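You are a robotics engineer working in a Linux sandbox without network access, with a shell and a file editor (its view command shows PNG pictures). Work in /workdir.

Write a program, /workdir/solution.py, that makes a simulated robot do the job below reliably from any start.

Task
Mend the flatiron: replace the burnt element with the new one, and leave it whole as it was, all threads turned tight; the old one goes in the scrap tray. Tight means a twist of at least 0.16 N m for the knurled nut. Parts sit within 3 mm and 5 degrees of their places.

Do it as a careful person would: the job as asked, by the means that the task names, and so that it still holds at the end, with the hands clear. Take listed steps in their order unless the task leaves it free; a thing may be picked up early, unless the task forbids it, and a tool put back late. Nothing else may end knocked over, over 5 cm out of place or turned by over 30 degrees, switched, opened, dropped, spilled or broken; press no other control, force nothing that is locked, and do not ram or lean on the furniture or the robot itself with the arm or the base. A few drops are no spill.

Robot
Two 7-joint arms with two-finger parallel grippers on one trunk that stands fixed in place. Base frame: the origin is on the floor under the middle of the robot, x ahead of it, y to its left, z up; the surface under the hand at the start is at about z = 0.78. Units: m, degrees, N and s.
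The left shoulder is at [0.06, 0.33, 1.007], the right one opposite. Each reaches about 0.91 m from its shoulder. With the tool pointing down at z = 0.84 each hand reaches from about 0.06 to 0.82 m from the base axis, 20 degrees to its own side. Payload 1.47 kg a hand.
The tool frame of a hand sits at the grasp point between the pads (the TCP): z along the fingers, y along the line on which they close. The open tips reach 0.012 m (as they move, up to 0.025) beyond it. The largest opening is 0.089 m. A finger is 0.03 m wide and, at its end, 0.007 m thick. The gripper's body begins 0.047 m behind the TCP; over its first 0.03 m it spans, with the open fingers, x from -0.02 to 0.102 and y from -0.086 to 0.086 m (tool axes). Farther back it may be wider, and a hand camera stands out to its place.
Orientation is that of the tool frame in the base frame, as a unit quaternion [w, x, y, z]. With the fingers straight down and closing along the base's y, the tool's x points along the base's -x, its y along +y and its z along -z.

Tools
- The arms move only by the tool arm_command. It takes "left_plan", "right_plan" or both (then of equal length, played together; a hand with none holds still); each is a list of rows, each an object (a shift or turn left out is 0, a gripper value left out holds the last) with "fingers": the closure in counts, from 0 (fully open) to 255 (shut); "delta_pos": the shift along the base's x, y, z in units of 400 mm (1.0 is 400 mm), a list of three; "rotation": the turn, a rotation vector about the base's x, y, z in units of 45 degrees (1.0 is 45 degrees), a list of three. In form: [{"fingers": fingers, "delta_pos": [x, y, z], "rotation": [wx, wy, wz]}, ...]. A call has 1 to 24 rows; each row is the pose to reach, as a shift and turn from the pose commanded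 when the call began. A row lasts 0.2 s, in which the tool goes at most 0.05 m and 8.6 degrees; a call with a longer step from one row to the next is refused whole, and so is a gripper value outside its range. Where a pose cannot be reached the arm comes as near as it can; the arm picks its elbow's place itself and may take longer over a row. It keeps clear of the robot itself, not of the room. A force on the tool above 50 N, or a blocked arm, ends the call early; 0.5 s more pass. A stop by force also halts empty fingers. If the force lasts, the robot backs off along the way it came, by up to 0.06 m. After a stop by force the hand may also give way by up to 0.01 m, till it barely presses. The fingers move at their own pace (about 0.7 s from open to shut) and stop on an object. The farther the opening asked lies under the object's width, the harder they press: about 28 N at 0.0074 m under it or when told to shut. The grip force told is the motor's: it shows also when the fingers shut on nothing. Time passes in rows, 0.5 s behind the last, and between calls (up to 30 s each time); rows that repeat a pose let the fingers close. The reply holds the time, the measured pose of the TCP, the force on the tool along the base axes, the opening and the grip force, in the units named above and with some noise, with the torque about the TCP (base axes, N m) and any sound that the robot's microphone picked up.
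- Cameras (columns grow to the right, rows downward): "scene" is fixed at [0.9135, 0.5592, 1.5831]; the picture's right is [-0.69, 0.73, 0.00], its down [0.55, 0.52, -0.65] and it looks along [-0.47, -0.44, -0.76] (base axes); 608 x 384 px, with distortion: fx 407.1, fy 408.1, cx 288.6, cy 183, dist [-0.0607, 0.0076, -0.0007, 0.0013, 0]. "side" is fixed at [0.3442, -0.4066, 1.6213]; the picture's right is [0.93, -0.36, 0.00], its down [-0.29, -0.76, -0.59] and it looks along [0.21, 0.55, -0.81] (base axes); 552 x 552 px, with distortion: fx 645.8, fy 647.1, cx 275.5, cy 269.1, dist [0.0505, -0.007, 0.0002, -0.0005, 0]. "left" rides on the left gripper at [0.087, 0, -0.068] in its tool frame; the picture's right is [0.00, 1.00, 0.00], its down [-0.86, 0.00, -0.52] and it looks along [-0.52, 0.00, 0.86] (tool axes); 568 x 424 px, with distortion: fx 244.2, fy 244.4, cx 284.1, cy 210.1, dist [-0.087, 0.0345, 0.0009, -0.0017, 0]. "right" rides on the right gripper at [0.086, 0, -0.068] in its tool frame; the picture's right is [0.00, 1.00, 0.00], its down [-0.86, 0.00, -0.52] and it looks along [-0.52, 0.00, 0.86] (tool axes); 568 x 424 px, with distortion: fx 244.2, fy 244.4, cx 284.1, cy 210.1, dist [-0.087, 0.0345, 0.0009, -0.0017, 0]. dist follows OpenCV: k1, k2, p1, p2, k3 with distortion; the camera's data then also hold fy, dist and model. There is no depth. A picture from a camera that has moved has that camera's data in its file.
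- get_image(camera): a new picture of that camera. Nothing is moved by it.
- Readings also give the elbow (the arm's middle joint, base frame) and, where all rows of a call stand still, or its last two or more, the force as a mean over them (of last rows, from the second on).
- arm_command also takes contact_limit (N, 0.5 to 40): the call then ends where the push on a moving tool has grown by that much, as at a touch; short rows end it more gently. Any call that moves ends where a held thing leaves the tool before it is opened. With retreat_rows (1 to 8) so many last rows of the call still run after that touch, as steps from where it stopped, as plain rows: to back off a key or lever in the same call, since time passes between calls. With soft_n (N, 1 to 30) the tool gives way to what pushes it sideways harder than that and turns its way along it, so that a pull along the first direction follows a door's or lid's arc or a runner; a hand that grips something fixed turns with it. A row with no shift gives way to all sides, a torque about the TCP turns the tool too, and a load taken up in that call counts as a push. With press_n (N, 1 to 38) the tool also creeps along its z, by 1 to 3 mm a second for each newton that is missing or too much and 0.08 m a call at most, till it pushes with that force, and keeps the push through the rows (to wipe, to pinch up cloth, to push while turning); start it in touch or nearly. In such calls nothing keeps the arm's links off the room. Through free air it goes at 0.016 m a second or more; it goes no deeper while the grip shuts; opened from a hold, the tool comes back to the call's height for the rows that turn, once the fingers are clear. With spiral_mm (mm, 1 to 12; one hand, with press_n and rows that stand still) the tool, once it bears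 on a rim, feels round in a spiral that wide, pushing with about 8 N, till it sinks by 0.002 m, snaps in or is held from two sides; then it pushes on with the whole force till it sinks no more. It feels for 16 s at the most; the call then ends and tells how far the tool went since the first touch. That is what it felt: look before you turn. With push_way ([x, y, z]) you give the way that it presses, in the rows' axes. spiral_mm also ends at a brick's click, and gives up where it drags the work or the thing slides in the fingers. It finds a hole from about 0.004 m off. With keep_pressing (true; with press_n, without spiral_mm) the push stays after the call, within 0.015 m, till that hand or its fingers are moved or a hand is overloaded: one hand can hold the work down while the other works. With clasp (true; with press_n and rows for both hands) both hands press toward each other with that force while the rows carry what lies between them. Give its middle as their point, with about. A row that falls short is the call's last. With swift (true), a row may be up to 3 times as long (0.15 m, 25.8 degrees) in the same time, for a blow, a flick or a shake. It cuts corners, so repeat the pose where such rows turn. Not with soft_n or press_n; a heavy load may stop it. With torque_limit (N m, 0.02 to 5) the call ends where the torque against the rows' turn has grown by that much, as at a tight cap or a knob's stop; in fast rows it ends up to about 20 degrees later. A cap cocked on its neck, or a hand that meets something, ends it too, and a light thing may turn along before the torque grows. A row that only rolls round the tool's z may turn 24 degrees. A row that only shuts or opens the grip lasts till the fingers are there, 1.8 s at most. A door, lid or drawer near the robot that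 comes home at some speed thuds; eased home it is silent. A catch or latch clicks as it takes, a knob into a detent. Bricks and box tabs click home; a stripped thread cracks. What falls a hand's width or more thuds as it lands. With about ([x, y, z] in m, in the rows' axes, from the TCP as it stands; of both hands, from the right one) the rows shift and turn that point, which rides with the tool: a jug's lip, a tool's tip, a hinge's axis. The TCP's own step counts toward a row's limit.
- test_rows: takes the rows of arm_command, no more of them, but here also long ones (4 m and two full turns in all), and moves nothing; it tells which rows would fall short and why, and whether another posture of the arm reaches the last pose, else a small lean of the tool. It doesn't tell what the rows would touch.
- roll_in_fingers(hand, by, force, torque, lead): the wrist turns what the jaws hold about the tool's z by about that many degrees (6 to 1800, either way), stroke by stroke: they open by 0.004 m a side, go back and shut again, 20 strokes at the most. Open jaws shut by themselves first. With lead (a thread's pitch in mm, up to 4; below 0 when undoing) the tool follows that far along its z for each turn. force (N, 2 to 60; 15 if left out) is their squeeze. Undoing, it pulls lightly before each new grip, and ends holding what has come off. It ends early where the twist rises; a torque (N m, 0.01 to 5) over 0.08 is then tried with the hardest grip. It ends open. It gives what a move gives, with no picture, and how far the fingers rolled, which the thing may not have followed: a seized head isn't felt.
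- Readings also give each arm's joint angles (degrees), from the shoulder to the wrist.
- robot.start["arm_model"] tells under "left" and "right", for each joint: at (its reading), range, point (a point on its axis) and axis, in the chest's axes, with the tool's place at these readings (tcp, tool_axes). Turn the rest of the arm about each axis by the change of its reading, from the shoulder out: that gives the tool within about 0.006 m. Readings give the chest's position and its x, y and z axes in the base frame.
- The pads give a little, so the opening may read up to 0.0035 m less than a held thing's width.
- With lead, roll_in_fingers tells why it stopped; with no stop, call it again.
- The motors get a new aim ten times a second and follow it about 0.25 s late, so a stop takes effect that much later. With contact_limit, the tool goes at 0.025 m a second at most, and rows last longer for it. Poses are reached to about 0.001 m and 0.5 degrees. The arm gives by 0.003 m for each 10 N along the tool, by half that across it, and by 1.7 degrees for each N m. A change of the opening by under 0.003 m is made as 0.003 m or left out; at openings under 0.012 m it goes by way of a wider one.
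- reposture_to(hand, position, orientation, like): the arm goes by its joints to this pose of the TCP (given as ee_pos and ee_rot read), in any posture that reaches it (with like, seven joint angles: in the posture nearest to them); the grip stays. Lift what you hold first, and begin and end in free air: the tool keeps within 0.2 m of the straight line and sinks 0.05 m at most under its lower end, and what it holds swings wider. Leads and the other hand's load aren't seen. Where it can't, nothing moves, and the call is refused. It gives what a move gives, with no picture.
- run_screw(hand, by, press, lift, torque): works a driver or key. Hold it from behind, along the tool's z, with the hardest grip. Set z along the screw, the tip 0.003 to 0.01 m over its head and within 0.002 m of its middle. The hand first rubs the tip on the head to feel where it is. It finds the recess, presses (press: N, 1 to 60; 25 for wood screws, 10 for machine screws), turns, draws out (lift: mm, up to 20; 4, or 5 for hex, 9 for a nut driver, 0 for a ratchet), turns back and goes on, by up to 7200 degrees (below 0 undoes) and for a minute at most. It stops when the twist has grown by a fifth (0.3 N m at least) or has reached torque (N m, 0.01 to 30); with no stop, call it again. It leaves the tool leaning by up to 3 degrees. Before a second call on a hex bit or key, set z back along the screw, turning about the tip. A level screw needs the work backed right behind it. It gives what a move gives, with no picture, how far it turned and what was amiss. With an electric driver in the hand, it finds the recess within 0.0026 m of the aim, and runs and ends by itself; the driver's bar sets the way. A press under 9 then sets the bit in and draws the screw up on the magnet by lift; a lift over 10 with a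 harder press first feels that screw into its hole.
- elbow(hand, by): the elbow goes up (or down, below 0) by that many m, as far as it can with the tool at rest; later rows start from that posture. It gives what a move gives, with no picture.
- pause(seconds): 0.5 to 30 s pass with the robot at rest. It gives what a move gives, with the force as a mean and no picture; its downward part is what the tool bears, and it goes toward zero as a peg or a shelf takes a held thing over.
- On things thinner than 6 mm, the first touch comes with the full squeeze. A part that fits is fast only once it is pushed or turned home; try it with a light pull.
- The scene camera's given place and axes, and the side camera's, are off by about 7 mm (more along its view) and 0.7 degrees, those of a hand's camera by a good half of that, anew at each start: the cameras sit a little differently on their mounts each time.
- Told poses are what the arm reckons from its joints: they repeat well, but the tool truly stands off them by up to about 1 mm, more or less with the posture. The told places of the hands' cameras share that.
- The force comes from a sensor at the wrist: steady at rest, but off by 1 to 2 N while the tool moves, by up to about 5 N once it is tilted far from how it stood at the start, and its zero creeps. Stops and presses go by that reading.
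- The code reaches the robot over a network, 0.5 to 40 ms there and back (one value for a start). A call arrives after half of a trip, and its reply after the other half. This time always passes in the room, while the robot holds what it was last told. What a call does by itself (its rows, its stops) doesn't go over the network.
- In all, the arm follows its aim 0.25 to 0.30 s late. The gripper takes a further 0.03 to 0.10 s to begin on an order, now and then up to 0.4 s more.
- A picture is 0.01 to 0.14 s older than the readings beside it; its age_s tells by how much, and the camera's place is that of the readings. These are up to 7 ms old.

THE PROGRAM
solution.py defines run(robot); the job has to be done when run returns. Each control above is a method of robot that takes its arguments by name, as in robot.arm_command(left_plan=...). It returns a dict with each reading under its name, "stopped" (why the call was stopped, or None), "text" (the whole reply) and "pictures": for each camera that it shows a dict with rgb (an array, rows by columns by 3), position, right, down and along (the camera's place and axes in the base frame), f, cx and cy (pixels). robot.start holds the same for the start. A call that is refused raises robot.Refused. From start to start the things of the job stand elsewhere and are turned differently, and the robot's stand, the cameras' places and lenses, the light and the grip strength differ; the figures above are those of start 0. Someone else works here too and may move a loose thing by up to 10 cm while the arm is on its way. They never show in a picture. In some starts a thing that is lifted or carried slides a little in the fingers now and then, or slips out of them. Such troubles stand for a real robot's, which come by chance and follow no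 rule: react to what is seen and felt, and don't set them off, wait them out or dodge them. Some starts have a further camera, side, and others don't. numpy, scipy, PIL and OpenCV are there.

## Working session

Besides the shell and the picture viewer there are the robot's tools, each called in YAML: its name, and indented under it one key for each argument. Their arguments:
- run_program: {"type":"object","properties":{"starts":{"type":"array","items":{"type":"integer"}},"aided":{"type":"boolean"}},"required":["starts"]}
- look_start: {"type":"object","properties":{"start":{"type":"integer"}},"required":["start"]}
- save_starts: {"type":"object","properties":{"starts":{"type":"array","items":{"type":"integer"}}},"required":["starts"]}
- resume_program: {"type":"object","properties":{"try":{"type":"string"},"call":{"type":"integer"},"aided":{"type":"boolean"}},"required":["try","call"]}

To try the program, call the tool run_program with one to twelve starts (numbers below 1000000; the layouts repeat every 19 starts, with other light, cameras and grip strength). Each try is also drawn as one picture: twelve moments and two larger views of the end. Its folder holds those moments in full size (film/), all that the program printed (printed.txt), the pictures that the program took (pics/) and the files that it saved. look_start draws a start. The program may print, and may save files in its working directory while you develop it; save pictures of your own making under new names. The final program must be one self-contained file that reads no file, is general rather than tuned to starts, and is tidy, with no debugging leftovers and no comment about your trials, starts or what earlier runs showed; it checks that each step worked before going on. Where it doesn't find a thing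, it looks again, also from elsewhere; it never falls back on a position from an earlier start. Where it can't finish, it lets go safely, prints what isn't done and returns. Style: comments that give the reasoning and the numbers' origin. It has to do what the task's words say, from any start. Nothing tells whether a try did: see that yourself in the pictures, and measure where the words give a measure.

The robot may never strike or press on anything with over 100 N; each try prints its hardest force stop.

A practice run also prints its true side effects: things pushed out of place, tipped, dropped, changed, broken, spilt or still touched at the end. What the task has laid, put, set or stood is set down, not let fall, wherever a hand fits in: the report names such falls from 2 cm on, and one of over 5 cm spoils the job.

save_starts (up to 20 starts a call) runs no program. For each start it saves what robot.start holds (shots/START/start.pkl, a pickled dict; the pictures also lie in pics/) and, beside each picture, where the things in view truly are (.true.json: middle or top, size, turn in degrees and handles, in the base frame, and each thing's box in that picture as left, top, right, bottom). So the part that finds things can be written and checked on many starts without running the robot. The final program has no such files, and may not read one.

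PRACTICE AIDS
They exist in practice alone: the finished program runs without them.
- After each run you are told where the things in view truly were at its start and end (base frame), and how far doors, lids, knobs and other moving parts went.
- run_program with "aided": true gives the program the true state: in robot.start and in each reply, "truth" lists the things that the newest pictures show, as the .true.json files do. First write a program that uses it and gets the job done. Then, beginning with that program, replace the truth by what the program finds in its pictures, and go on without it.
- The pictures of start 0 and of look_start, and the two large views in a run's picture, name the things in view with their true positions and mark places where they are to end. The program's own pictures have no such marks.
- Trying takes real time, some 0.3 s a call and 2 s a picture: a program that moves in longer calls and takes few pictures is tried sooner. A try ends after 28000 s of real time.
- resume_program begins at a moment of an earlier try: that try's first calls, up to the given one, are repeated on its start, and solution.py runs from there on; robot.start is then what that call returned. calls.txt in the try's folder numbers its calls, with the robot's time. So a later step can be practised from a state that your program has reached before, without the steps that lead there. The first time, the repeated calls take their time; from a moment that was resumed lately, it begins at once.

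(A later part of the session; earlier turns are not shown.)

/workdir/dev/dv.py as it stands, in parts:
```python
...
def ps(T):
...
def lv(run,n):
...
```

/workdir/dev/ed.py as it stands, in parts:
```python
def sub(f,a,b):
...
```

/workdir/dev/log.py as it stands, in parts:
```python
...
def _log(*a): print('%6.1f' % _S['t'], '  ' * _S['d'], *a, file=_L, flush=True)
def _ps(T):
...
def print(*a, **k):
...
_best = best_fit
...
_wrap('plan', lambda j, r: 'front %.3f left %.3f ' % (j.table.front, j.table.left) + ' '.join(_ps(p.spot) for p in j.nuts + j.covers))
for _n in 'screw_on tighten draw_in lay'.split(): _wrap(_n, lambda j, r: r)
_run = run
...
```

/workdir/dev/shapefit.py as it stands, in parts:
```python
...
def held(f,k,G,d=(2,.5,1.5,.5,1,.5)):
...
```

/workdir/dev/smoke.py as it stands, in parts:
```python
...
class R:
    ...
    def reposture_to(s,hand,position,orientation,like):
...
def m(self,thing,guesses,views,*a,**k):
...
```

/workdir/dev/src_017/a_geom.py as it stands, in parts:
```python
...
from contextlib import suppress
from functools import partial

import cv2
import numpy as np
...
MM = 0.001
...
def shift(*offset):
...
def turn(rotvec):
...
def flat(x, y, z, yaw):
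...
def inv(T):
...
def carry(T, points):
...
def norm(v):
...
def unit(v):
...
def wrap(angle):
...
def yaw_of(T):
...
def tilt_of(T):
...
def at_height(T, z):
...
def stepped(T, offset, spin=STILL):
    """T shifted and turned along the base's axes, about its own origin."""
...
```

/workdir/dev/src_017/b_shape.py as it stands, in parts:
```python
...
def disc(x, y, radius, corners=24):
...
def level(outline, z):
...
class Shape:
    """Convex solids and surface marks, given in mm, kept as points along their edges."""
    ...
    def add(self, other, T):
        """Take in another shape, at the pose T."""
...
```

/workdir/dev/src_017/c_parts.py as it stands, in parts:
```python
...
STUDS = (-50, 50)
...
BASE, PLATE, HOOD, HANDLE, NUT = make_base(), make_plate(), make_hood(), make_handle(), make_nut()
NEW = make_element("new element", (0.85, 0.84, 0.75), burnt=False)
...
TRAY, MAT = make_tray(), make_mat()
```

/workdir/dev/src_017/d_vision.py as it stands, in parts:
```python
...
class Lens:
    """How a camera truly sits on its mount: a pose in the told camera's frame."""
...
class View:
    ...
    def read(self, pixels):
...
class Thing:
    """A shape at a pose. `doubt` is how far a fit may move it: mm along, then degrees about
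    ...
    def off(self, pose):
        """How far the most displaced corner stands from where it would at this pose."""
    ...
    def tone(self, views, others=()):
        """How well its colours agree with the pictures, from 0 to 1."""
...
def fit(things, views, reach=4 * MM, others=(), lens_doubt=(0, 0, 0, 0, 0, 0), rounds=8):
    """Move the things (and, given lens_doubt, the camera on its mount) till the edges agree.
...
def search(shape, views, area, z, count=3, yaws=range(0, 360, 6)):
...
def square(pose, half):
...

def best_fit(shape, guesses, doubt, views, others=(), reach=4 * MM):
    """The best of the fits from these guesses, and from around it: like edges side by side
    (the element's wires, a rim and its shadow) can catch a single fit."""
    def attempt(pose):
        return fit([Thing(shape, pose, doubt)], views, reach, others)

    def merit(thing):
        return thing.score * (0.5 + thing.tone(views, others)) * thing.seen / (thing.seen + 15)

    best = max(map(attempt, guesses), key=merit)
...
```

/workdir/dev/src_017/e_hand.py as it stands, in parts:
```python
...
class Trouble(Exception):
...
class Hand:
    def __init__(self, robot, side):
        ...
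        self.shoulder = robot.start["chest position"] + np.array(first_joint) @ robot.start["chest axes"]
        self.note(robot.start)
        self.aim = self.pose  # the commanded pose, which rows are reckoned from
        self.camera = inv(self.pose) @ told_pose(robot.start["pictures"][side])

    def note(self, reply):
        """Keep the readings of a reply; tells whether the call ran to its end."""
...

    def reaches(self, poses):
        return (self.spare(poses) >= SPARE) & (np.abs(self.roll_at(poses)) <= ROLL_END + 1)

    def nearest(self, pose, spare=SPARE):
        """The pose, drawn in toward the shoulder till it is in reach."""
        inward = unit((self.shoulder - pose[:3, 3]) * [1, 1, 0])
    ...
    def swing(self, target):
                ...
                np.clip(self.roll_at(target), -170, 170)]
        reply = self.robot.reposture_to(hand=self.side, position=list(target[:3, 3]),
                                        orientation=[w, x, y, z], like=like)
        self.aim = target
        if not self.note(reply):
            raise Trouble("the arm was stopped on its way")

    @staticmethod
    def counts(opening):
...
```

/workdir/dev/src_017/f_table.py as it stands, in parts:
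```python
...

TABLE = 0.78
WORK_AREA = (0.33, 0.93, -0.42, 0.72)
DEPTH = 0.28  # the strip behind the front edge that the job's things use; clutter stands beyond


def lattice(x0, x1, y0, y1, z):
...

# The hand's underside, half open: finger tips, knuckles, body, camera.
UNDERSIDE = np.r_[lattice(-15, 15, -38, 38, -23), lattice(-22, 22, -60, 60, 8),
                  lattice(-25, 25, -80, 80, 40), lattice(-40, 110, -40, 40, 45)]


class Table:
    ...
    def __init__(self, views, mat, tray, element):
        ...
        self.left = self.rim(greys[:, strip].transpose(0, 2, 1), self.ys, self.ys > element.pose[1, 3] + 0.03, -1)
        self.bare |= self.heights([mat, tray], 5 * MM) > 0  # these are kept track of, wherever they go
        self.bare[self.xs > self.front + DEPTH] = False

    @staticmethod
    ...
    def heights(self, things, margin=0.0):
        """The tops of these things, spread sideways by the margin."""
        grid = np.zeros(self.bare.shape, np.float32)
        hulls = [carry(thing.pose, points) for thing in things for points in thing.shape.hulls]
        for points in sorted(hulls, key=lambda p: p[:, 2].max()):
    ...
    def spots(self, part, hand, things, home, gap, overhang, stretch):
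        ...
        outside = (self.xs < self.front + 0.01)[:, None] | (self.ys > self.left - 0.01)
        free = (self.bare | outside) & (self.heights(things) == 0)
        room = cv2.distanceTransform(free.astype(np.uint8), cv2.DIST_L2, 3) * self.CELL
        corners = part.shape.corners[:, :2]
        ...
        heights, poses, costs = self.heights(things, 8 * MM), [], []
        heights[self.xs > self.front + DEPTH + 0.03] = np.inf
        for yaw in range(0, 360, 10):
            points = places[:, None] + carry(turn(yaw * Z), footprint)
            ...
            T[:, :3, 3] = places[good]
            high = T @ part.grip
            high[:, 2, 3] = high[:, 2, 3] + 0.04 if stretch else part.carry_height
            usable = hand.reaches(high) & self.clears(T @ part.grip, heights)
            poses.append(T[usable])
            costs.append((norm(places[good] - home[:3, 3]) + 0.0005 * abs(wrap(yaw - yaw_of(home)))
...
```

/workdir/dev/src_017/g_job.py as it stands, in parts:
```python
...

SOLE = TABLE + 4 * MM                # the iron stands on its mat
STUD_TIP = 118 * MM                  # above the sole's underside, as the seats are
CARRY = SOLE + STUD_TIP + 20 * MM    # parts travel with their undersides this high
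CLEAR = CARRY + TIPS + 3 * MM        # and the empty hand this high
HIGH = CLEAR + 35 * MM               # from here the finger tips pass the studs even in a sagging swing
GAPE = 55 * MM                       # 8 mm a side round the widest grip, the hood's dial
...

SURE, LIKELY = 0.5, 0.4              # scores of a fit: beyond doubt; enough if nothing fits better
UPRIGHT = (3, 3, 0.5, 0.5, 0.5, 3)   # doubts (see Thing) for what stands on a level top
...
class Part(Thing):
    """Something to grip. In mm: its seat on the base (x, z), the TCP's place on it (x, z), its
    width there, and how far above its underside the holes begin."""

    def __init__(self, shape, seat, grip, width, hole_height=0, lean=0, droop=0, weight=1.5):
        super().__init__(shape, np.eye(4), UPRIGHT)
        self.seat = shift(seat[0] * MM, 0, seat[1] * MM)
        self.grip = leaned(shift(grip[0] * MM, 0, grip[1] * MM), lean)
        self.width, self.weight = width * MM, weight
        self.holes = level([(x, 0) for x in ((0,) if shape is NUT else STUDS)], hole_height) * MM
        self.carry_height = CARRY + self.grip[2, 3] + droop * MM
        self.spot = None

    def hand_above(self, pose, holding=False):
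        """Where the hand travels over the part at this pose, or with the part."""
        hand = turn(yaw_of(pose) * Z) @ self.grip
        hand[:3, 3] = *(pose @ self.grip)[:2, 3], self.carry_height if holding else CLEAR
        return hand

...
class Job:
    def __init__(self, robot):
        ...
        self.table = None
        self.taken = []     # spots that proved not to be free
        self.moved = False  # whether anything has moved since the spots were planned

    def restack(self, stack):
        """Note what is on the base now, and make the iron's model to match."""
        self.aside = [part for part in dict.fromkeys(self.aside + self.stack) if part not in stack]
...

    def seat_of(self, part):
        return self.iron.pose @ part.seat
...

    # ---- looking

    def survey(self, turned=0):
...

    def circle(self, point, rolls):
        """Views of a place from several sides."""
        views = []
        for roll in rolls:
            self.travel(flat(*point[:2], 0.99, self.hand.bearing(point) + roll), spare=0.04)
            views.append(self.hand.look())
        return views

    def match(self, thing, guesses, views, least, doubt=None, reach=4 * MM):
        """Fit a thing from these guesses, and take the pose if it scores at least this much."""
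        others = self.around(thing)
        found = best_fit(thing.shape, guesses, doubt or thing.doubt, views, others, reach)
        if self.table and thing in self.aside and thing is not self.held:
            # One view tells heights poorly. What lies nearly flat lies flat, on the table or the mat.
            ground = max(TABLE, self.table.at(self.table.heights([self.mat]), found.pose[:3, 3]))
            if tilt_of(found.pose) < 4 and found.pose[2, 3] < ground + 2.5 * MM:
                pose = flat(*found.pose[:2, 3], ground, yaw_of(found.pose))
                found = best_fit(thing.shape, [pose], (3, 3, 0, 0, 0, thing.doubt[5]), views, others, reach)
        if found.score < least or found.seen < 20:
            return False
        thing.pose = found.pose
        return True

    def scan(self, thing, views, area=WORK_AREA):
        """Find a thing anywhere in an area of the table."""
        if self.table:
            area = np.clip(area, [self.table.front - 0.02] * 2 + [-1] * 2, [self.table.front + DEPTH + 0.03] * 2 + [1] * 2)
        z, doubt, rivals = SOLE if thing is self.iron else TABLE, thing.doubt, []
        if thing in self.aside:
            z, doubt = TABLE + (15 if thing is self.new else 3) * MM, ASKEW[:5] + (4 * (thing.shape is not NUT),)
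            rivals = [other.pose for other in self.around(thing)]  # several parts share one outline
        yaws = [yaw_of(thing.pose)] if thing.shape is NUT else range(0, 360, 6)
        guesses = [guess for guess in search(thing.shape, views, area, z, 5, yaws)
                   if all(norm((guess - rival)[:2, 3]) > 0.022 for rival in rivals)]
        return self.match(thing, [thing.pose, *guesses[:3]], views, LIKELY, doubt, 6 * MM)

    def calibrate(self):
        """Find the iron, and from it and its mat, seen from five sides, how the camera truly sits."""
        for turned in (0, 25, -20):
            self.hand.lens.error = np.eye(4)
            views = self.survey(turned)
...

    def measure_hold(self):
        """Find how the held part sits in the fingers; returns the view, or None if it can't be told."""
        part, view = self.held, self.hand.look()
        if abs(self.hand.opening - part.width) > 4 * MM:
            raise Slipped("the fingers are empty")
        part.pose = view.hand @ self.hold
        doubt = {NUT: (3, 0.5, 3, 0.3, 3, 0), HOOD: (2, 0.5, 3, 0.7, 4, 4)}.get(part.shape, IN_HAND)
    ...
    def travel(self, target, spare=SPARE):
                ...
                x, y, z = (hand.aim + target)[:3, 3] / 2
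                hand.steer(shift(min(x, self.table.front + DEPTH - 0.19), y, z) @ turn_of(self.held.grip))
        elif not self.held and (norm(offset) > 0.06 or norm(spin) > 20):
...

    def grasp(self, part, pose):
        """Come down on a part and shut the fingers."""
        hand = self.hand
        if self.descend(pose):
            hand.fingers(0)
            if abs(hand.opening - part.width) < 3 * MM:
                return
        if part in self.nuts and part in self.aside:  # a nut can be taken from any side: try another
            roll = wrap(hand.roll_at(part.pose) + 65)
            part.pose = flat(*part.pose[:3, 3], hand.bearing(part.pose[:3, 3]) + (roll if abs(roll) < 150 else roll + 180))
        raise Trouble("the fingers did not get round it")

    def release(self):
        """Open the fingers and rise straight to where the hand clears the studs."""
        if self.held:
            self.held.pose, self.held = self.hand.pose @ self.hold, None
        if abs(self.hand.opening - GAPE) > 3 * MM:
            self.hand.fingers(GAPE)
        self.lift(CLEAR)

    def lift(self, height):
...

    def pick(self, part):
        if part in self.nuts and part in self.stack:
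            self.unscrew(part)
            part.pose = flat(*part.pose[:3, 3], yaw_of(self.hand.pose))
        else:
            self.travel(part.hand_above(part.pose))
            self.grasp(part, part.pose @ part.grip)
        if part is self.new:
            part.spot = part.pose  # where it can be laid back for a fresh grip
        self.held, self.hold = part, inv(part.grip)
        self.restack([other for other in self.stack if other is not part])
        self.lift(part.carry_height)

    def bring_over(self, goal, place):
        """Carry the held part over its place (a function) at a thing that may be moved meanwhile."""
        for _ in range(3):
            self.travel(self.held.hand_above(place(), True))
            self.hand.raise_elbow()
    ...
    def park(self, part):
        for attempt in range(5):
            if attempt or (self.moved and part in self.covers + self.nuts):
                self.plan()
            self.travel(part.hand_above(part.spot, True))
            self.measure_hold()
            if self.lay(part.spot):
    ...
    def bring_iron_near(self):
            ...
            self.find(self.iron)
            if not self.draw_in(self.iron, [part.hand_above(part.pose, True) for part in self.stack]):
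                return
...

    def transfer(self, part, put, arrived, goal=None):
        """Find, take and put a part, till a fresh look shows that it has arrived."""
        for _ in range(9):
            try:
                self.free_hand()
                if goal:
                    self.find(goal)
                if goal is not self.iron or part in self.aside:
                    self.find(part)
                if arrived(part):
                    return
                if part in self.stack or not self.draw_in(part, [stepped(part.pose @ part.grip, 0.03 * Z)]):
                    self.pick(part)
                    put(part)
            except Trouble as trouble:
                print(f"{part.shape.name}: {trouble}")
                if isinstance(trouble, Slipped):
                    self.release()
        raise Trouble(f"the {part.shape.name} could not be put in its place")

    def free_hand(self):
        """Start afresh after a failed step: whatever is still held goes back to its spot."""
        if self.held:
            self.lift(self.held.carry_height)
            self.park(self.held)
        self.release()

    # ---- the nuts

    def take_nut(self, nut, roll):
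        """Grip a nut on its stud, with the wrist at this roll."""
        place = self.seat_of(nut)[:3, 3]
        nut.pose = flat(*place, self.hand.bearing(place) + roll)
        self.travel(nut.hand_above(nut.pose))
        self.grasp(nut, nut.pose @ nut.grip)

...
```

```bash
cd /workdir; for r in runs/01[78]_*; do awk -v r=$r '/DRAW_IN/{n=$3} /=> True/{if(n)print r,$1,n; n=""} /=> False/{n=""}' $r/log.txt; done; cat dev/smoke.py | head -70; cat > dev/t12.py <<'P'
exec(open('/workdir/dev/dv.py').read())
import re
for run in sys.argv[1:]:
    L=open('runs/%s/log.txt'%run).read(); m=re.search(r'front (\S+) left (\S+)',L)
    if not m: continue
    v=lv(run,9); T=[t.pose for t in v.aside if t.shape is NEW][0]; G=T@leaned(shift(-.081,0,.03),-5)
    print(run,m[1],m[2],'new',ps(T),'hand max x - front %.3f'%(carry(G,UNDERSIDE)[:,0].max()-float(m[1])), [ (u['name'],np.round(u['centre'],2).tolist()) for u in v.truth if 'leaf' in u['name'] or 'sheet' in u['name']])
P
python3 dev/t12.py $(ls runs | grep -E "^01[78]")
```

```text
runs/017_start2 86.0 iron
runs/017_start2 496.7 new
runs/017_start6 113.0 iron
runs/017_start6 533.0 new
runs/018_start211 85.7 iron
runs/018_start211 495.0 new
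# dry run of the job's logic against a fake robot: ideal motion, fits that always agree
import pickle,sys,os
os.chdir('/tmp'); exec(open('/workdir/solution.py').read().split('# ======== development')[0])
S=int(sys.argv[1]); st=pickle.load(open('/workdir/runs/010_start%d/start.pkl'%S,'rb'))
pics=[pickle.load(open('/workdir/runs/010_start%d/%s.pkl'%(S,n),'rb')) for n in 's0 s1 c2 c1 c0 e0 e1'.split()]
class R:
    class Refused(Exception): pass
    def __init__(s): s.start=st; s.r=dict(st); s.n=0; s.t=0; s.tw=0
    def rep(s,stop=None): s.r['stopped']=stop; return dict(s.r)
    def elbow(s,hand,by): return s.rep()
    def pause(s,seconds): return s.rep()
    def get_image(s,camera):
        r=s.rep(); d=pics[min(s.n,6)]; r['pictures']={'left':d['pic']}
        if s.n<7:
            H[0].pose[:3,3]=d['pos']
        s.n+=1; return r
    def reposture_to(s,hand,position,orientation,like):
        s.r[hand+'_ee_pos']=position; s.r[hand+'_ee_rot']=orientation; s.t+=2.5; return s.rep()
    def arm_command(s,left_plan=None,right_plan=None,**k):
        h='left' if left_plan else 'right'; P=left_plan or right_plan; assert len(P)<=24
        row=P[-1]; d=np.array(row.get('delta_pos',[0,0,0]))*.4; stop=None
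        s.t+=max(.2*len(P),norm(d)/.025 if 'contact_limit' in k else 0)+.5
        z=s.r[h+'_ee_pos'][2]
        if 'contact_limit' in k and z+d[2]<FL[0]-.002: d[2]=FL[0]-z; stop='force'
        if 'torque_limit' in k and abs(d[2])<1e-6: stop='torque'
        s.r[h+'_ee_pos']=np.array(s.r[h+'_ee_pos'])+d; w,x,y,z=s.r[h+'_ee_rot']
        x,y,z,w=(Rotation.from_rotvec(np.array(row.get('rotation',[0,0,0]))*45,degrees=True)*Rotation.from_quat([x,y,z,w])).as_quat(); s.r[h+'_ee_rot']=[w,x,y,z]
        if 'fingers' in row: s.r['left_opening']=(252.5-row['fingers'])/2820 if row['fingers']<255 else W[0]; s.tw=s.tw+.05 if row['fingers']==255 else 0; s.r['left_ft_torque']=[0,0,s.tw]
        return s.rep(stop)
W=[0]; _g=Job.grasp
def g(self,part,pose): W[0]=part.width; print('  grasp',part.shape.name,'%.0f s'%self.robot.t,'spare %.3f'%self.hand.spare(pose)); _g(self,part,pose)
Job.grasp=g; _m=Job.match
def m(self,thing,guesses,views,*a,**k):
    if self.table is None and len(views)==2 and self.robot.n<=5: return _m(self,thing,guesses,views,*a,**k)
    thing.pose=guesses[0]; return True
Job.match=m
H=[0]; _l=Hand.look
def l(self):
    H[0]=self; v=_l(self)
    if self.robot.n>7: v.hand=self.pose
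    return v
Hand.look=l
FL=[0]
def fl(name,z):
    f=getattr(Job,name)
    def g(self,a):
        FL[0]=(z(self,a)@inv(self.hold))[2,3]; r=f(self,a); FL[0]=0; print('    ',name,r); return r
    setattr(Job,name,g)
fl('lay',lambda j,p:p); fl('mount',lambda j,p:j.seat_of(p))
r=R(); run(r); print(r.t,r.n)
017_start11 0.430 0.550 new (626.23 406.94 793.50 | -170.91 -0.33 -7.26) hand max x - front 0.330 [('flatiron leaflet', [0.87, 0.17, 0.91])]
017_start2 0.530 0.650 new (709.54 555.77 796.32 | 163.94 -0.02 0.05) hand max x - front 0.313 [('flatiron leaflet', [0.97, 0.27, 0.91])]
017_start3 0.430 0.598 new (558.71 402.77 790.20 | 114.44 1.20 -13.24) hand max x - front 0.231 [('flatiron leaflet', [0.87, 0.22, 0.91])]
017_start4 0.480 0.650 new (591.85 472.63 794.41 | 145.26 4.30 3.47) hand max x - front 0.247 [('flatiron leaflet', [0.92, 0.27, 0.91])]
017_start5 0.480 0.600 new (634.24 393.56 796.29 | -31.71 -3.79 -4.03) hand max x - front 0.193 [('flatiron leaflet', [0.92, 0.22, 0.91])]
017_start6 0.580 0.600 new (0.00 0.00 0.00 | 0.00 0.00 0.00) hand max x - front -0.558 [('flatiron leaflet', [1.02, 0.22, 0.91])]
017_start8 0.480 0.650 new (622.92 513.35 796.59 | 161.07 -0.03 -0.12) hand max x - front 0.276 [('flatiron leaflet', [0.92, 0.27, 0.91])]
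017_start9 0.430 0.653 new (589.71 493.54 796.59 | -61.78 -6.52 10.05) hand max x - front 0.187 [('flatiron leaflet', [0.87, 0.27, 0.91])]
018_start190 0.380 0.650 new (498.62 401.47 792.49 | 175.54 7.13 4.14) hand max x - front 0.239 [('flatiron leaflet', [0.82, 0.27, 0.91])]
018_start191 0.480 0.653 new (615.43 423.11 792.20 | 139.18 -4.33 -4.86) hand max x - front 0.272 [('flatiron leaflet', [0.92, 0.27, 0.91])]
018_start197 0.480 0.548 new (658.75 431.60 792.59 | 148.93 2.67 4.45) hand max x - front 0.316 [('flatiron leaflet', [0.92, 0.17, 0.91])]
018_start202 0.430 0.600 new (597.78 514.59 795.80 | 58.82 0.14 -0.01) hand max x - front 0.214 [('flatiron leaflet', [0.87, 0.22, 0.91])]
018_start203 0.430 0.550 new (570.49 350.79 794.82 | 102.57 0.96 -19.13) hand max x - front 0.216 [('flatiron leaflet', [0.87, 0.17, 0.91])]
018_start204 0.430 0.650 new (575.91 519.05 790.76 | -153.73 3.59 14.39) hand max x - front 0.268 [('flatiron leaflet', [0.87, 0.27, 0.91])]
018_start205 0.530 0.552 new (664.32 430.67 796.32 | 97.74 0.02 0.09) hand max x - front 0.229 [('flatiron leaflet', [0.97, 0.17, 0.91])]
018_start206 0.383 0.600 new (549.55 361.38 793.37 | -27.10 0.57 7.51) hand max x - front 0.200 [('flatiron leaflet', [0.82, 0.22, 0.91])]
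018_start207 0.530 0.703 new (680.58 520.35 794.67 | 55.52 -4.55 -11.76) hand max x - front 0.177 [('flatiron leaflet', [0.97, 0.32, 0.91])]
018_start208 0.480 0.700 new (633.78 557.20 795.84 | 112.02 0.02 0.06) hand max x - front 0.270 [('flatiron leaflet', [0.92, 0.32, 0.91])]
018_start211 0.530 0.650 new (709.51 555.53 796.23 | 163.90 0.06 0.12) hand max x - front 0.313 [('flatiron leaflet', [0.97, 0.27, 0.91])]
```

```bash
cd /workdir; cp -r src dev/src_018; cat > /tmp/e1.py <<'P'
exec(open('/workdir/dev/ed.py').read())
# ---- vision: rivals as a veto on the fits themselves
sub('d_vision.py','''def best_fit(shape, guesses, doubt, views, others=(), reach=4 * MM):
    """The best of the fits from these guesses, and from around it: like edges side by side
    (the element's wires, a rim and its shadow) can catch a single fit."""
    def attempt(pose):
        return fit([Thing(shape, pose, doubt)], views, reach, others)
''','''def best_fit(shape, guesses, doubt, views, others=(), reach=4 * MM):
    """The best of the fits from these guesses, and from around it: like edges side by side
    (the element's wires, a rim and its shadow) can catch a single fit."""
    def attempt(pose):
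        thing = fit([Thing(shape, pose, doubt)], views, reach, others)
        if any(norm((thing.pose - other.pose)[:3, 3]) < 22 * MM for other in others):
            thing.score = 0.0  # several parts share one outline, and this is another of them
        return thing
''')
# ---- hand
sub('e_hand.py','''    def reaches(self, poses):
        return (self.spare(poses) >= SPARE) & (np.abs(self.roll_at(poses)) <= ROLL_END + 1)
''','''    def reaches(self, poses):
        """Whether the arm's length, the wrist's roll and its bend allow these poses."""
        outward = (unit(poses[..., :2, 3] - self.shoulder[:2]) * poses[..., :2, 2]).sum(-1)
        return (self.spare(poses) >= SPARE) & (np.abs(self.roll_at(poses)) <= ROLL_END + 1) & (outward < 0.55)
''')
sub('e_hand.py','''        reply = self.robot.reposture_to(hand=self.side, position=list(target[:3, 3]),
                                        orientation=[w, x, y, z], like=like)
        self.aim = target
''','''        try:
            reply = self.robot.reposture_to(hand=self.side, position=list(target[:3, 3]),
                                            orientation=[w, x, y, z], like=like)
        except self.robot.Refused:
            return self.steer(target)
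        self.aim = target
''')
# ---- table
sub('f_table.py','''# The hand's underside, half open: finger tips, knuckles, body, camera.
UNDERSIDE = np.r_[lattice(-15, 15, -38, 38, -23), lattice(-22, 22, -60, 60, 8),
                  lattice(-25, 25, -80, 80, 40), lattice(-40, 110, -40, 40, 45)]
''','''# The hand's underside, half open: finger tips, knuckles, body, camera; and the wrist, for a lean.
UNDERSIDE = np.r_[lattice(-13, 13, -38, 38, -23), lattice(-22, 22, -60, 60, 8), lattice(-22, 22, -80, 80, 40),
                  lattice(30, 105, -40, 40, 45), lattice(115, 115, -40, 40, 75),
                  np.concatenate([level(disc(0, 0, 46, 12), z) for z in range(77, 260, 35)]) * MM]
''')
sub('f_table.py','''        self.bare |= self.heights([mat, tray], 5 * MM) > 0  # these are kept track of, wherever they go
        self.bare[self.xs > self.front + DEPTH] = False
''','''        self.back = self.front + DEPTH
        self.bare |= self.heights([mat, tray], 5 * MM) > TABLE  # these are kept track of, wherever they go
        self.bare[self.xs > self.back] = False
''')
sub('f_table.py','''        """The tops of these things, spread sideways by the margin."""
        grid = np.zeros(self.bare.shape, np.float32)
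''','''        """The tops of these things on the table, spread sideways by the margin."""
        grid = np.full(self.bare.shape, TABLE)
''')
sub('f_table.py','''        free = (self.bare | outside) & (self.heights(things) == 0)
''','''        free = (self.bare | outside) & (self.heights(things) <= TABLE)
''')
sub('f_table.py','''        heights[self.xs > self.front + DEPTH + 0.03] = np.inf
''','''        heights[self.xs > self.back + 0.03] = np.inf
''')
sub('f_table.py','''            high = T @ part.grip
            high[:, 2, 3] = high[:, 2, 3] + 0.04 if stretch else part.carry_height
            usable = hand.reaches(high) & self.clears(T @ part.grip, heights)
''','''            usable = np.ones(len(T), bool)
            for grip in np.unique([part.grip, part.usual], axis=0):  # to set it down, and to take it again
                usable &= hand.reaches(shift(0, 0, 0.04 if stretch else CARRY - TABLE) @ T @ grip)
                usable[usable] = self.clears(T[usable] @ grip, heights)
''')
sub('f_table.py','''TABLE = 0.78
''','''TABLE = 0.78
SOLE = TABLE + 4 * MM                # the iron stands on its mat
STUD_TIP = 118 * MM                  # above the sole's underside, as the seats are
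CARRY = SOLE + STUD_TIP + 20 * MM    # parts travel with their undersides this high
''')
sub('g_job.py','''SOLE = TABLE + 4 * MM                # the iron stands on its mat
STUD_TIP = 118 * MM                  # above the sole's underside, as the seats are
CARRY = SOLE + STUD_TIP + 20 * MM    # parts travel with their undersides this high
CLEAR = CARRY + TIPS + 3 * MM        # and the empty hand this high
''','''CLEAR = CARRY + TIPS + 3 * MM        # the empty hand travels this high
''')
sub('g_job.py','SURE, LIKELY = 0.5, 0.4 ','SURE, LIKELY = 0.5, 0.3 ')
# ---- Part
sub('g_job.py','''    """Something to grip. In mm: its seat on the base (x, z), the TCP's place on it (x, z), its
    width there, and how far above its underside the holes begin."""
''','''    """Something to grip. In mm: its seat on the base (x, z), the TCP's place on it (x, z), its
    width there, how far above its underside the holes begin, and how far it droops when held.
    `lean` is the hand's pitch in that grip, and `weight` is in N."""
''')
sub('g_job.py','''        self.grip = leaned(shift(grip[0] * MM, 0, grip[1] * MM), lean)
        self.width, self.weight = width * MM, weight
        self.holes = level([(x, 0) for x in ((0,) if shape is NUT else STUDS)], hole_height) * MM
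        self.carry_height = CARRY + self.grip[2, 3] + droop * MM
        self.spot = None
''','''        self.width, self.droop, self.weight = width * MM, droop * MM, weight
        self.holes = level([(x, 0) for x in ((0,) if shape is NUT else STUDS)], hole_height) * MM
        self.spot = None
        place = shift(grip[0] * MM, 0, grip[1] * MM)
        self.grip = self.usual = leaned(place, lean)
        # Further grips, for a part that lies awkwardly: turned, leaned, and for a nut also off the
        # pads' middle (mm, pitch). A lean of 60 degrees lets a thing on its side be set upright.
        ways = [(0, 0), (0, -15), (0, 15), (0, -30), (0, 30)]
        if shape is NUT:
            ways = [(0, 0), (7, 0), (0, -15), (7, 15), (5, -30), (5, -60)]
        self.grips = [self.usual] + [leaned(place @ turn(yaw * Z) @ shift(off * MM * X), pitch) for off, pitch in ways
                                     for yaw in range(0, 360, 15 if shape in (NUT, HOOD) else 180)]
        if shape is HANDLE:  # by the front post, with one finger under the bar
            self.grips += [leaned(flat(50 * MM, 0, 35.5 * MM, yaw) @ shift(5 * MM * X), -60) for yaw in (90, -90)]

    @property
    def carry_height(self):
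        return CARRY + max(self.grip[2, 3], self.usual[2, 3]) + self.droop
''')
sub('g_job.py','''        self.taken = []     # spots that proved not to be free
        self.moved = False  # whether anything has moved since the spots were planned
''','''        self.taken = []     # spots that proved not to be free
        self.blocked = []   # poses of the hand at which a grip failed
        self.moved = False  # whether anything has moved since the spots were planned
        self.sides = cycle((0, 30, -30))
''')
sub('a_geom.py','from functools import partial\n','from functools import partial\nfrom itertools import cycle\n')
s=open('/workdir/src/g_job.py').read()
a=s.index('    def circle(self'); b=s.index('    def measure_hold(self')
s=s[:a]+'''    def circle(self, point, rolls):
        """Views of a place from several sides, with the camera short of the clutter."""
        x, y, views = min(point[0], self.table.back - 0.08) if self.table else point[0], point[1], []
        for roll in rolls:
            self.travel(flat(x, y, 0.99, self.hand.bearing((x, y)) + roll), spare=0.04)
            views.append(self.hand.look())
        return views

    def match(self, thing, guesses, views, least, doubt=None, reach=4 * MM):
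        """Fit a thing from these guesses, and take the pose if it scores at least this much."""
        others = self.around(thing)
        found = best_fit(thing.shape, guesses, doubt or thing.doubt, views, others, reach)
        if self.table and thing in self.aside and thing is not self.held:
            # One view tells heights poorly. What lies nearly flat lies flat, on the table or the mat.
            ground = self.table.at(self.table.heights([self.mat]), found.pose[:3, 3])
            if tilt_of(found.pose) < 4 and found.pose[2, 3] < ground + 2.5 * MM:
                pose = flat(*found.pose[:2, 3], ground, yaw_of(found.pose))
                found = best_fit(thing.shape, [pose], (3, 3, 0, 0, 0, thing.doubt[5]), views, others, reach)
        if found.score < least or found.seen < 20:
            return False
        thing.pose = found.pose
        return True

    def scan(self, thing, views, area=WORK_AREA, least=LIKELY, dropped=False):
        """Find a thing anywhere in an area of the table. A dropped part may also lie on something
        flat or on the hood, hang on the studs, or have fallen over."""
        doubt, guesses = thing.doubt, [thing.pose]
        lies = [(0, {self.iron: 4, self.tray: 0, self.mat: 0, self.new: 15}.get(thing, 2))]  # roll, height (mm)
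        if dropped:
            doubt = ASKEW[:5] + (4 * (thing.shape is not NUT),)
            guesses.append(at_height(thing.pose, SOLE + STUD_TIP - thing.holes[0, 2]))
            lies = [(0, 2), (0, 16), (0, 38)] + [(90, 14), (-90, 14)] * (thing.shape in (NUT, HANDLE))
        for roll, z in lies:
            shape = Shape(thing.shape.name).add(thing.shape, turn(roll * X))
            yaws = [yaw_of(thing.pose)] if thing.shape is NUT and not roll else range(0, 360, 6)
            places = [place for place in search(shape, views, area, TABLE + z * MM, 5, yaws)
                      if all(norm((place - other.pose)[:3, 3]) > 22 * MM for other in self.around(thing))]
            guesses += [place @ turn(roll * X) for place in places[:3]]
        return self.match(thing, guesses, views, least, doubt, 6 * MM)

    def calibrate(self):
        """Find the iron, and from it and its mat, seen from five sides, how the camera truly sits."""
        for turned in (0, 25, -20):
            self.hand.lens.error = np.eye(4)
            views = self.survey(turned)
            for thing, z in ((self.iron, SOLE), (self.mat, TABLE)):
                guesses = search(thing.shape, views, WORK_AREA, z)
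                rough = best_fit(thing.shape, guesses, (8, 8, 3, 0, 0, 4), views, reach=8 * MM).pose
                thing.pose = flat(*rough[:2, 3], z, yaw_of(rough))
            close = self.circle(self.iron.pose[:3, 3], (-90, 25, 140))
            views += close
            mount = (3, 3, 5, 0.5, 0.5, 0.5)
            fit([self.mat], views, 10 * MM, [self.iron], mount)
            # The handle looks alike either way round, so both ways are fitted.
            area, yaws = square(self.iron.pose, 0.03), yaw_of(self.iron.pose) + np.arange(-12, 13, 3)
            guesses = [search(self.iron.shape, close, area, SOLE, 1, yaws + way)[0] for way in (0, 180)]
            self.iron.pose = best_fit(self.iron.shape, guesses, self.iron.doubt, close, reach=3 * MM).pose
            fit([self.iron, self.mat], views, 2 * MM, lens_doubt=mount)
            if self.iron.score > LIKELY and self.mat.score > SURE:
                return views
        raise Trouble("the iron was not found")

    def hunt(self, thing):
        """Look for a thing that is not where it was: near there first, then everywhere, and each
        time from other sides."""
        side, dropped = next(self.sides), thing in self.aside
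        views = self.circle(thing.pose[:3, 3], np.array([-110, 10, 130]) + side)
        if not (self.scan(thing, views, square(thing.pose, 0.14), SURE, dropped)
                or self.scan(thing, views + self.survey(side), WORK_AREA, LIKELY, dropped)):
            raise Trouble(f"the {thing.shape.name} was not found")

    def viewpoint(self, thing):
        """From above its grip; for what has none in reach, with the camera looking outward."""
        if isinstance(thing, Part):
            pose = thing.pose @ (self.choose_grip(thing) if thing in self.aside else thing.usual)
            pose = flat(*pose[:2, 3], CLEAR, yaw_of(pose))
            if self.hand.spare(pose) > -0.04:
                return pose
        return flat(*thing.pose[:2, 3], 0.99, self.hand.bearing(thing.pose[:3, 3]) + 140)

    def find(self, thing):
        """Go over a thing and take its pose afresh, since anything may have been moved."""
        if thing in self.stack:
            thing = self.iron
        before = thing.pose
        for _ in range(4):
            start = thing.pose
            self.travel(self.viewpoint(thing))
            views = [self.hand.look()]
            if not (self.match(thing, [start], views, SURE) or self.scan(thing, views, square(start, 0.12))):
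                self.hunt(thing)
            elif thing.off(start) < 15 * MM:
                break
        else:
            raise Trouble(f"the {thing.shape.name} could not be made out")
        for part in self.stack:
            part.pose = self.seat_of(part)
        if thing.off(before) > 15 * MM:
            self.moved, self.taken = True, []
            if thing is self.iron:
                self.scan(self.mat, views, square(self.mat.pose, 0.12))

'''+s[b:]
open('/workdir/src/g_job.py','w').write(s)
sub('g_job.py','min(x, self.table.front + DEPTH - 0.19)','min(x, self.table.back - 0.19)')
sub('g_job.py','''    def grasp(self, part, pose):
        """Come down on a part and shut the fingers."""
        hand = self.hand
        if self.descend(pose):
            hand.fingers(0)
            if abs(hand.opening - part.width) < 3 * MM:
                return
        if part in self.nuts and part in self.aside:  # a nut can be taken from any side: try another
            roll = wrap(hand.roll_at(part.pose) + 65)
            part.pose = flat(*part.pose[:3, 3], hand.bearing(part.pose[:3, 3]) + (roll if abs(roll) < 150 else roll + 180))
        raise Trouble("the fingers did not get round it")

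    def release(self):
        """Open the fingers and rise straight to where the hand clears the studs."""
        if self.held:
            self.held.pose, self.held = self.hand.pose @ self.hold, None
        if abs(self.hand.opening - GAPE) > 3 * MM:
            self.hand.fingers(GAPE)
        self.lift(CLEAR)
''','''    def choose_grip(self, part):
        """The handiest grip for a part as it lies: in reach, clear of the things about it, best
        also of whatever else is on the table, and unlike those that have failed."""
        table, poses = self.table, part.pose @ np.array(part.grips)
        wide = table.heights([*self.around(part), self.tray], 8 * MM)
        wide[~table.bare & (wide <= TABLE)] = TABLE + 16 * MM  # the element's rest is this high
        farthest = np.array([carry(pose, UNDERSIDE)[:, 0].max() for pose in poses])
        cost = (np.linspace(0, 1, len(poses))
                + 1 * ~table.clears(poses, wide)
                + 20 * np.clip(farthest - table.back - 0.06, 0, 0.1)
                + 4 * ~table.clears(poses, table.heights(self.around(part), 2.5 * MM))
                + 8 * ~self.hand.reaches(shift(0, 0, 0.03) @ poses)
                + 16 * (poses[:, 2, 2] < 0.4))
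        for failed in self.blocked:
            cost += 2 * (norm(np.array([carry(pose - failed, UNDERSIDE[::20]) for pose in poses])).mean(1) < 0.02)
        return part.grips[cost.argmin()]

    def grasp(self, part, pose):
        """Come down on a part and shut the fingers."""
        if self.descend(pose):
            self.hand.fingers(0)
            if abs(self.hand.opening - part.width) < 3 * MM:
                self.blocked = []
                return
        self.blocked.append(pose)
        raise Trouble("the fingers did not get round it")

    def release(self):
        """Open the fingers and rise to where the hand clears the studs."""
        hand, part, self.held = self.hand, self.held, None
        if part:
            part.pose, part.grip = hand.pose @ self.hold, part.usual
        if abs(hand.opening - GAPE) > 3 * MM:
            hand.fingers(GAPE)
        if part and tilt_of(hand.aim) > 45:  # a finger may be under the handle's bar
            hand.slide(hand.aim @ shift(0, 0, 0.04))
        self.lift(CLEAR)
''')
sub('g_job.py','''    def pick(self, part):
        if part in self.nuts and part in self.stack:
            self.unscrew(part)
            part.pose = flat(*part.pose[:3, 3], yaw_of(self.hand.pose))
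        else:
            self.travel(part.hand_above(part.pose))
            self.grasp(part, part.pose @ part.grip)
        if part is self.new:
            part.spot = part.pose  # where it can be laid back for a fresh grip
        self.held, self.hold = part, inv(part.grip)
        self.restack([other for other in self.stack if other is not part])
        self.lift(part.carry_height)
''','''    def pick(self, part):
        seated = part.lies_at(self.seat_of(part), 1 * MM)
        grip = part.usual if seated else self.choose_grip(part)
        if seated and part in self.nuts:
            self.unscrew(part)
        else:
            self.travel(at_height(part.pose @ grip, CLEAR))
            self.grasp(part, part.pose @ grip)
        if part is self.new and not part.spot is not None:
            part.spot = part.pose  # where it can be laid back for a fresh grip
        self.held, self.hold, part.grip = part, inv(grip), grip
        self.unstack(part)
        self.lift(part.carry_height)
'''.replace('not part.spot is not None','not seated and grip is part.usual'))
sub('g_job.py','''    def seat_of(self, part):''','''    def unstack(self, part):
        self.restack([other for other in self.stack if other is not part])

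    def seat_of(self, part):''')
sub('g_job.py','''            if attempt or (self.moved and part in self.covers + self.nuts):
                self.plan()
            self.travel(part.hand_above(part.spot, True))
''','''            stale = self.moved and part in self.covers + self.nuts
            if attempt or stale or part.spot is None or part.grip is not part.usual:
                self.plan()
            self.travel(part.hand_above(part.spot))
''')
sub('g_job.py','''    def hand_above(self, pose, holding=False):
        """Where the hand travels over the part at this pose, or with the part."""
        hand = turn(yaw_of(pose) * Z) @ self.grip
        hand[:3, 3] = *(pose @ self.grip)[:2, 3], self.carry_height if holding else CLEAR
''','''    def hand_above(self, pose):
        """Where the hand carries the part, level, over this pose."""
        hand = turn(yaw_of(pose) * Z) @ self.grip
        hand[:3, 3] = *(pose @ self.grip)[:2, 3], self.carry_height
''')
sub('g_job.py','self.held.hand_above(place(), True)','self.held.hand_above(place())')
sub('g_job.py','part.hand_above(part.pose, True) for','part.hand_above(part.pose) for')
sub('g_job.py','''        self.travel(nut.hand_above(nut.pose))
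''','''        self.travel(at_height(nut.pose, CLEAR))
''')
s=open('/workdir/src/g_job.py').read()
a=s.index('    def transfer(self'); b=s.index('    def free_hand(self')
s=s[:a]+'''    def transfer(self, part, put, arrived, goal=None):
        """Find, take and put a part, till a fresh look shows that it has arrived."""
        mishap = None
        for _ in range(10):
            try:
                self.free_hand()
                seat = self.seat_of(part)
                if isinstance(mishap, Slipped) and part.lies_at(at_height(seat, part.pose[2, 3]), 15 * MM):
                    part.pose = seat  # it has most likely slid down the studs: the fingers will tell
                else:
                    if mishap and part in self.aside:
                        self.hunt(part)
                    mishap = None
                    if goal:
                        self.find(goal)
                    if goal is not self.iron or part in self.aside:
                        self.find(part)
                    if arrived(part):
                        return
                    level_part = part in self.aside and part not in self.nuts and tilt_of(part.pose) < 30
                    if level_part and self.draw_in(part, [stepped(part.pose @ part.usual, 0.03 * Z)]):
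                        continue
                self.pick(part)
                (put if part.grip is part.usual else self.park)(part)
                mishap = None
            except Trouble as trouble:
                print(f"{part.shape.name}: {trouble}")
                mishap, self.moved = trouble, True
                if isinstance(trouble, Slipped):
                    self.unstack(part)
                    self.release()
        raise Trouble(f"the {part.shape.name} could not be put in its place")

'''+s[b:]
open('/workdir/src/g_job.py','w').write(s)
P
python3 /tmp/e1.py && ./build.sh && python3 dev/smoke.py 1 2>&1 | tail -32
```

```text
1507 lines
  grasp iron 25 s spare 0.087
  grasp nut 41 s spare 0.088
     lay True
  grasp nut 118 s spare 0.124
     lay True
  grasp handle 190 s spare 0.114
     lay True
  grasp hood 220 s spare 0.123
     lay True
  grasp pressure plate 252 s spare 0.126
     lay True
  grasp burnt element 293 s spare 0.047
     lay True
  grasp new element 345 s spare 0.083
     mount None
  grasp pressure plate 381 s spare 0.240
     mount None
  grasp hood 413 s spare 0.202
     mount None
  grasp handle 443 s spare 0.115
     mount None
  grasp nut 472 s spare 0.251
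     mount None
  grasp nut 498 s spare 0.086
  grasp nut 571 s spare 0.078
     mount None
  grasp nut 596 s spare 0.122
The flatiron is mended, and the burnt element is in the scrap tray.
663.4999999999997 59
```

```bash
cd /workdir; cat > /tmp/e2.py <<'P'
exec(open('/workdir/dev/ed.py').read())
sub('d_vision.py','''def best_fit(shape, guesses, doubt, views, others=(), reach=4 * MM):
    """The best of the fits from these guesses, and from around it: like edges side by side
    (the element's wires, a rim and its shadow) can catch a single fit."""
    def attempt(pose):
        thing = fit([Thing(shape, pose, doubt)], views, reach, others)
        if any(norm((thing.pose - other.pose)[:3, 3]) < 22 * MM for other in others):
            thing.score = 0.0  # several parts share one outline, and this is another of them
        return thing
''','''def best_fit(shape, guesses, doubt, views, others=(), reach=4 * MM, allowed=lambda pose: True):
    """The best of the fits from these guesses, and from around it: like edges side by side
    (the element's wires, a rim and its shadow) can catch a single fit."""
    def attempt(pose):
        thing = fit([Thing(shape, pose, doubt)], views, reach, others)
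        thing.score *= allowed(thing.pose)
        return thing
''')
sub('g_job.py','''    # ---- looking
''','''    def may_lie(self, thing, pose):
        """Several parts share one outline, so a loose one is not sought where another lies."""
        return thing not in self.aside or all(norm((pose - other.pose)[:3, 3]) > 22 * MM
                                              for other in self.around(thing))

    # ---- looking
''')
sub('g_job.py','''doubt or thing.doubt, views, others, reach)
''','''doubt or thing.doubt, views, others, reach,
                         partial(self.may_lie, thing))
''')
sub('g_job.py','''            if tilt_of(found.pose) < 4 and found.pose[2, 3] < ground + 2.5 * MM:''','''            if found.score and tilt_of(found.pose) < 4 and found.pose[2, 3] < ground + 2.5 * MM:''')
sub('g_job.py','''            places = [place for place in search(shape, views, area, TABLE + z * MM, 5, yaws)
                      if all(norm((place - other.pose)[:3, 3]) > 22 * MM for other in self.around(thing))]
            guesses += [place @ turn(roll * X) for place in places[:3]]
''','''            places = search(shape, views, area, TABLE + z * MM, 5, yaws)
            guesses += [place @ turn(roll * X) for place in places if self.may_lie(thing, place)][:3]
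''')
sub('g_job.py','mishap, self.moved = trouble, True','mishap = trouble')
sub('g_job.py','''        for failed in self.blocked:''','''        cost[0] -= 1  # the usual grip saves setting the part down in between
        for failed in self.blocked:''')
sub('g_job.py','''        part, view = self.held, self.hand.look()
        if abs(self.hand.opening - part.width) > 4 * MM:
            raise Slipped("the fingers are empty")
''','''        part, view = self.held, self.hand.look()
''')
sub('g_job.py','''        self.held, self.hold, part.grip = part, inv(grip), grip
''','''        self.held, self.hold, part.grip = part, inv(grip), grip
        self.hand.empty = part.width - 5 * MM
''')
sub('g_job.py','''        hand, part, self.held = self.hand, self.held, None
''','''        hand, part = self.hand, self.held
        self.held, hand.empty = None, -np.inf
''')
sub('e_hand.py','''        self.note(robot.start)
''','''        self.empty = -np.inf  # the opening below which the fingers have lost what they held
        self.note(robot.start)
''')
sub('e_hand.py','''            self.aim = self.pose
            if "left the tool" in self.stopped:
                raise Slipped("it slipped out of the fingers")
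''','''            self.aim = self.pose
        if "left the tool" in (self.stopped or "") or self.opening < self.empty:
            raise Slipped("it slipped out of the fingers")
''')
sub('/workdir/dev/log.py','''def best_fit(shape, guesses, doubt, views, others=(), reach=4 * MM):
    t = _best(shape, guesses, doubt, views, others, reach)''','''def best_fit(shape, guesses, doubt, views, others=(), reach=4 * MM, *a):
    t = _best(shape, guesses, doubt, views, others, reach, *a)''')
sub('/workdir/dev/log.py','''for _n in 'screw_on''','''_cg = Job.choose_grip
def choose_grip(self, part):
    g = _cg(self, part); k = [x is g for x in part.grips].index(True)
    if k: _log('GRIP', k, _ps(g), '->', _ps(part.pose @ g))
    return g
Job.choose_grip = choose_grip
for _n in 'screw_on''')
P
python3 /tmp/e2.py && ./build.sh && python3 dev/smoke.py 1 2>&1 | tail -3
cat > dev/t13.py <<'P'
# replay calibrate on logged views
exec(open('/workdir/dev/dv.py').read())
for run in sys.argv[1:]:
    j=Job.__new__(Job); j.table=None
    class H: lens=Lens()
    j.hand=H(); vs=[lv(run,n) for n in range(1,6)]
    for v in vs: v.lens=j.hand.lens
    j.iron=Part(BASE,(0,0),(0,108),23.9); j.iron.doubt=(3,3,.2,0,0,2); j.iron.shape=vs[0].iron.shape; j.mat=Thing(MAT,np.eye(4),(5,5,.2,0,0,3))
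    it=iter([vs[:2]]); j.survey=lambda t: list(next(it)); j.circle=lambda p,r: vs[2:]
    _b=best_fit; sc=[]
    def best_fit(shape,guesses,doubt,views,*a,**k):
        if len(views)==3: sc.extend('%.2f/%.2f'%(t.score,t.tone(views)) for t in [_b(shape,[g],doubt,views,*a,**k) for g in guesses])
        return _b(shape,guesses,doubt,views,*a,**k)
    try: j.calibrate()
    except StopIteration: print('FAILED',end=' ')
    best_fit=_b
    u=[t for t in vs[2].truth if t['name']=='flatiron base'][0]
    print(run,sc,'%.2f %.2f'%(j.iron.score,j.mat.score),((carry(j.iron.pose,[.0095,0,.059])-u['centre'])*1000).round(1),'%.1f'%wrap(yaw_of(j.iron.pose)-u['yaw']),flush=True)
P
time python3 dev/t13.py $(ls runs | grep -E "^01[78]")
```

```text
1513 lines
  grasp nut 596 s spare 0.122
The flatiron is mended, and the burnt element is in the scrap tray.
663.4999999999997 59
017_start11 ['0.51/0.58', '0.40/0.56'] 0.52 0.87 [-0.4  0.4  0.2] -0.1
017_start2 ['0.54/0.67', '0.45/0.67'] 0.57 0.87 [-0.1  0.3  0.1] 0.3
017_start3 ['0.59/0.56', '0.43/0.54'] 0.63 0.90 [0.1 0.1 0.1] 0.5
017_start4 ['0.49/0.54', '0.38/0.52'] 0.53 0.85 [0.2 0.7 0.1] -0.4
017_start5 ['0.53/0.58', '0.44/0.57'] 0.56 0.89 [ 0.8 -0.3  0.2] -0.4
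017_start6 ['0.51/0.68', '0.42/0.67'] 0.43 0.86 [ 3.1 18.9  0.1] 179.6
017_start8 ['0.47/0.56', '0.35/0.54'] 0.52 0.82 [-0.2  0.3  0. ] 0.2
017_start9 ['0.50/0.57', '0.42/0.56'] 0.54 0.88 [0.3 0.5 0.1] -0.2
018_start190 ['0.59/0.57', '0.45/0.55'] 0.60 0.90 [-0.3 -1.1  0.3] -0.4
018_start191 ['0.57/0.58', '0.46/0.56'] 0.63 0.90 [0.7 1.  0.3] 0.6
018_start197 ['0.51/0.60', '0.43/0.58'] 0.56 0.88 [ 0.3 -0.9  0.1] -0.0
018_start200 ['0.40/0.65', '0.34/0.65'] 0.43 0.83 [0.1 0.5 0.1] 0.0
018_start202 ['0.56/0.55', '0.43/0.53'] 0.60 0.90 [ 0.2 -0.4  0.1] -0.4
018_start203 ['0.47/0.58', '0.38/0.56'] 0.50 0.85 [-0.2 -0.9  0.2] 0.1
018_start204 ['0.53/0.55', '0.41/0.53'] 0.56 0.86 [-0.  -0.4  0.2] -0.4
018_start205 ['0.50/0.63', '0.40/0.60'] 0.55 0.89 [0.9 0.7 0.1] -0.3
018_start206 ['0.56/0.58', '0.43/0.55'] 0.56 0.90 [0.  0.  0.2] 0.2
018_start207 ['0.43/0.63', '0.36/0.62'] 0.49 0.84 [0.4 1.1 0.2] 0.4
018_start208 ['0.60/0.60', '0.44/0.59'] 0.64 0.92 [ 0.5 -0.2  0.1] -0.2
018_start211 ['0.48/0.67', '0.41/0.66'] 0.51 0.84 [-0.3 -0.2  0.1] 0.2
real	6m3.835s
user	6m53.621s
sys	0m21.443s
```

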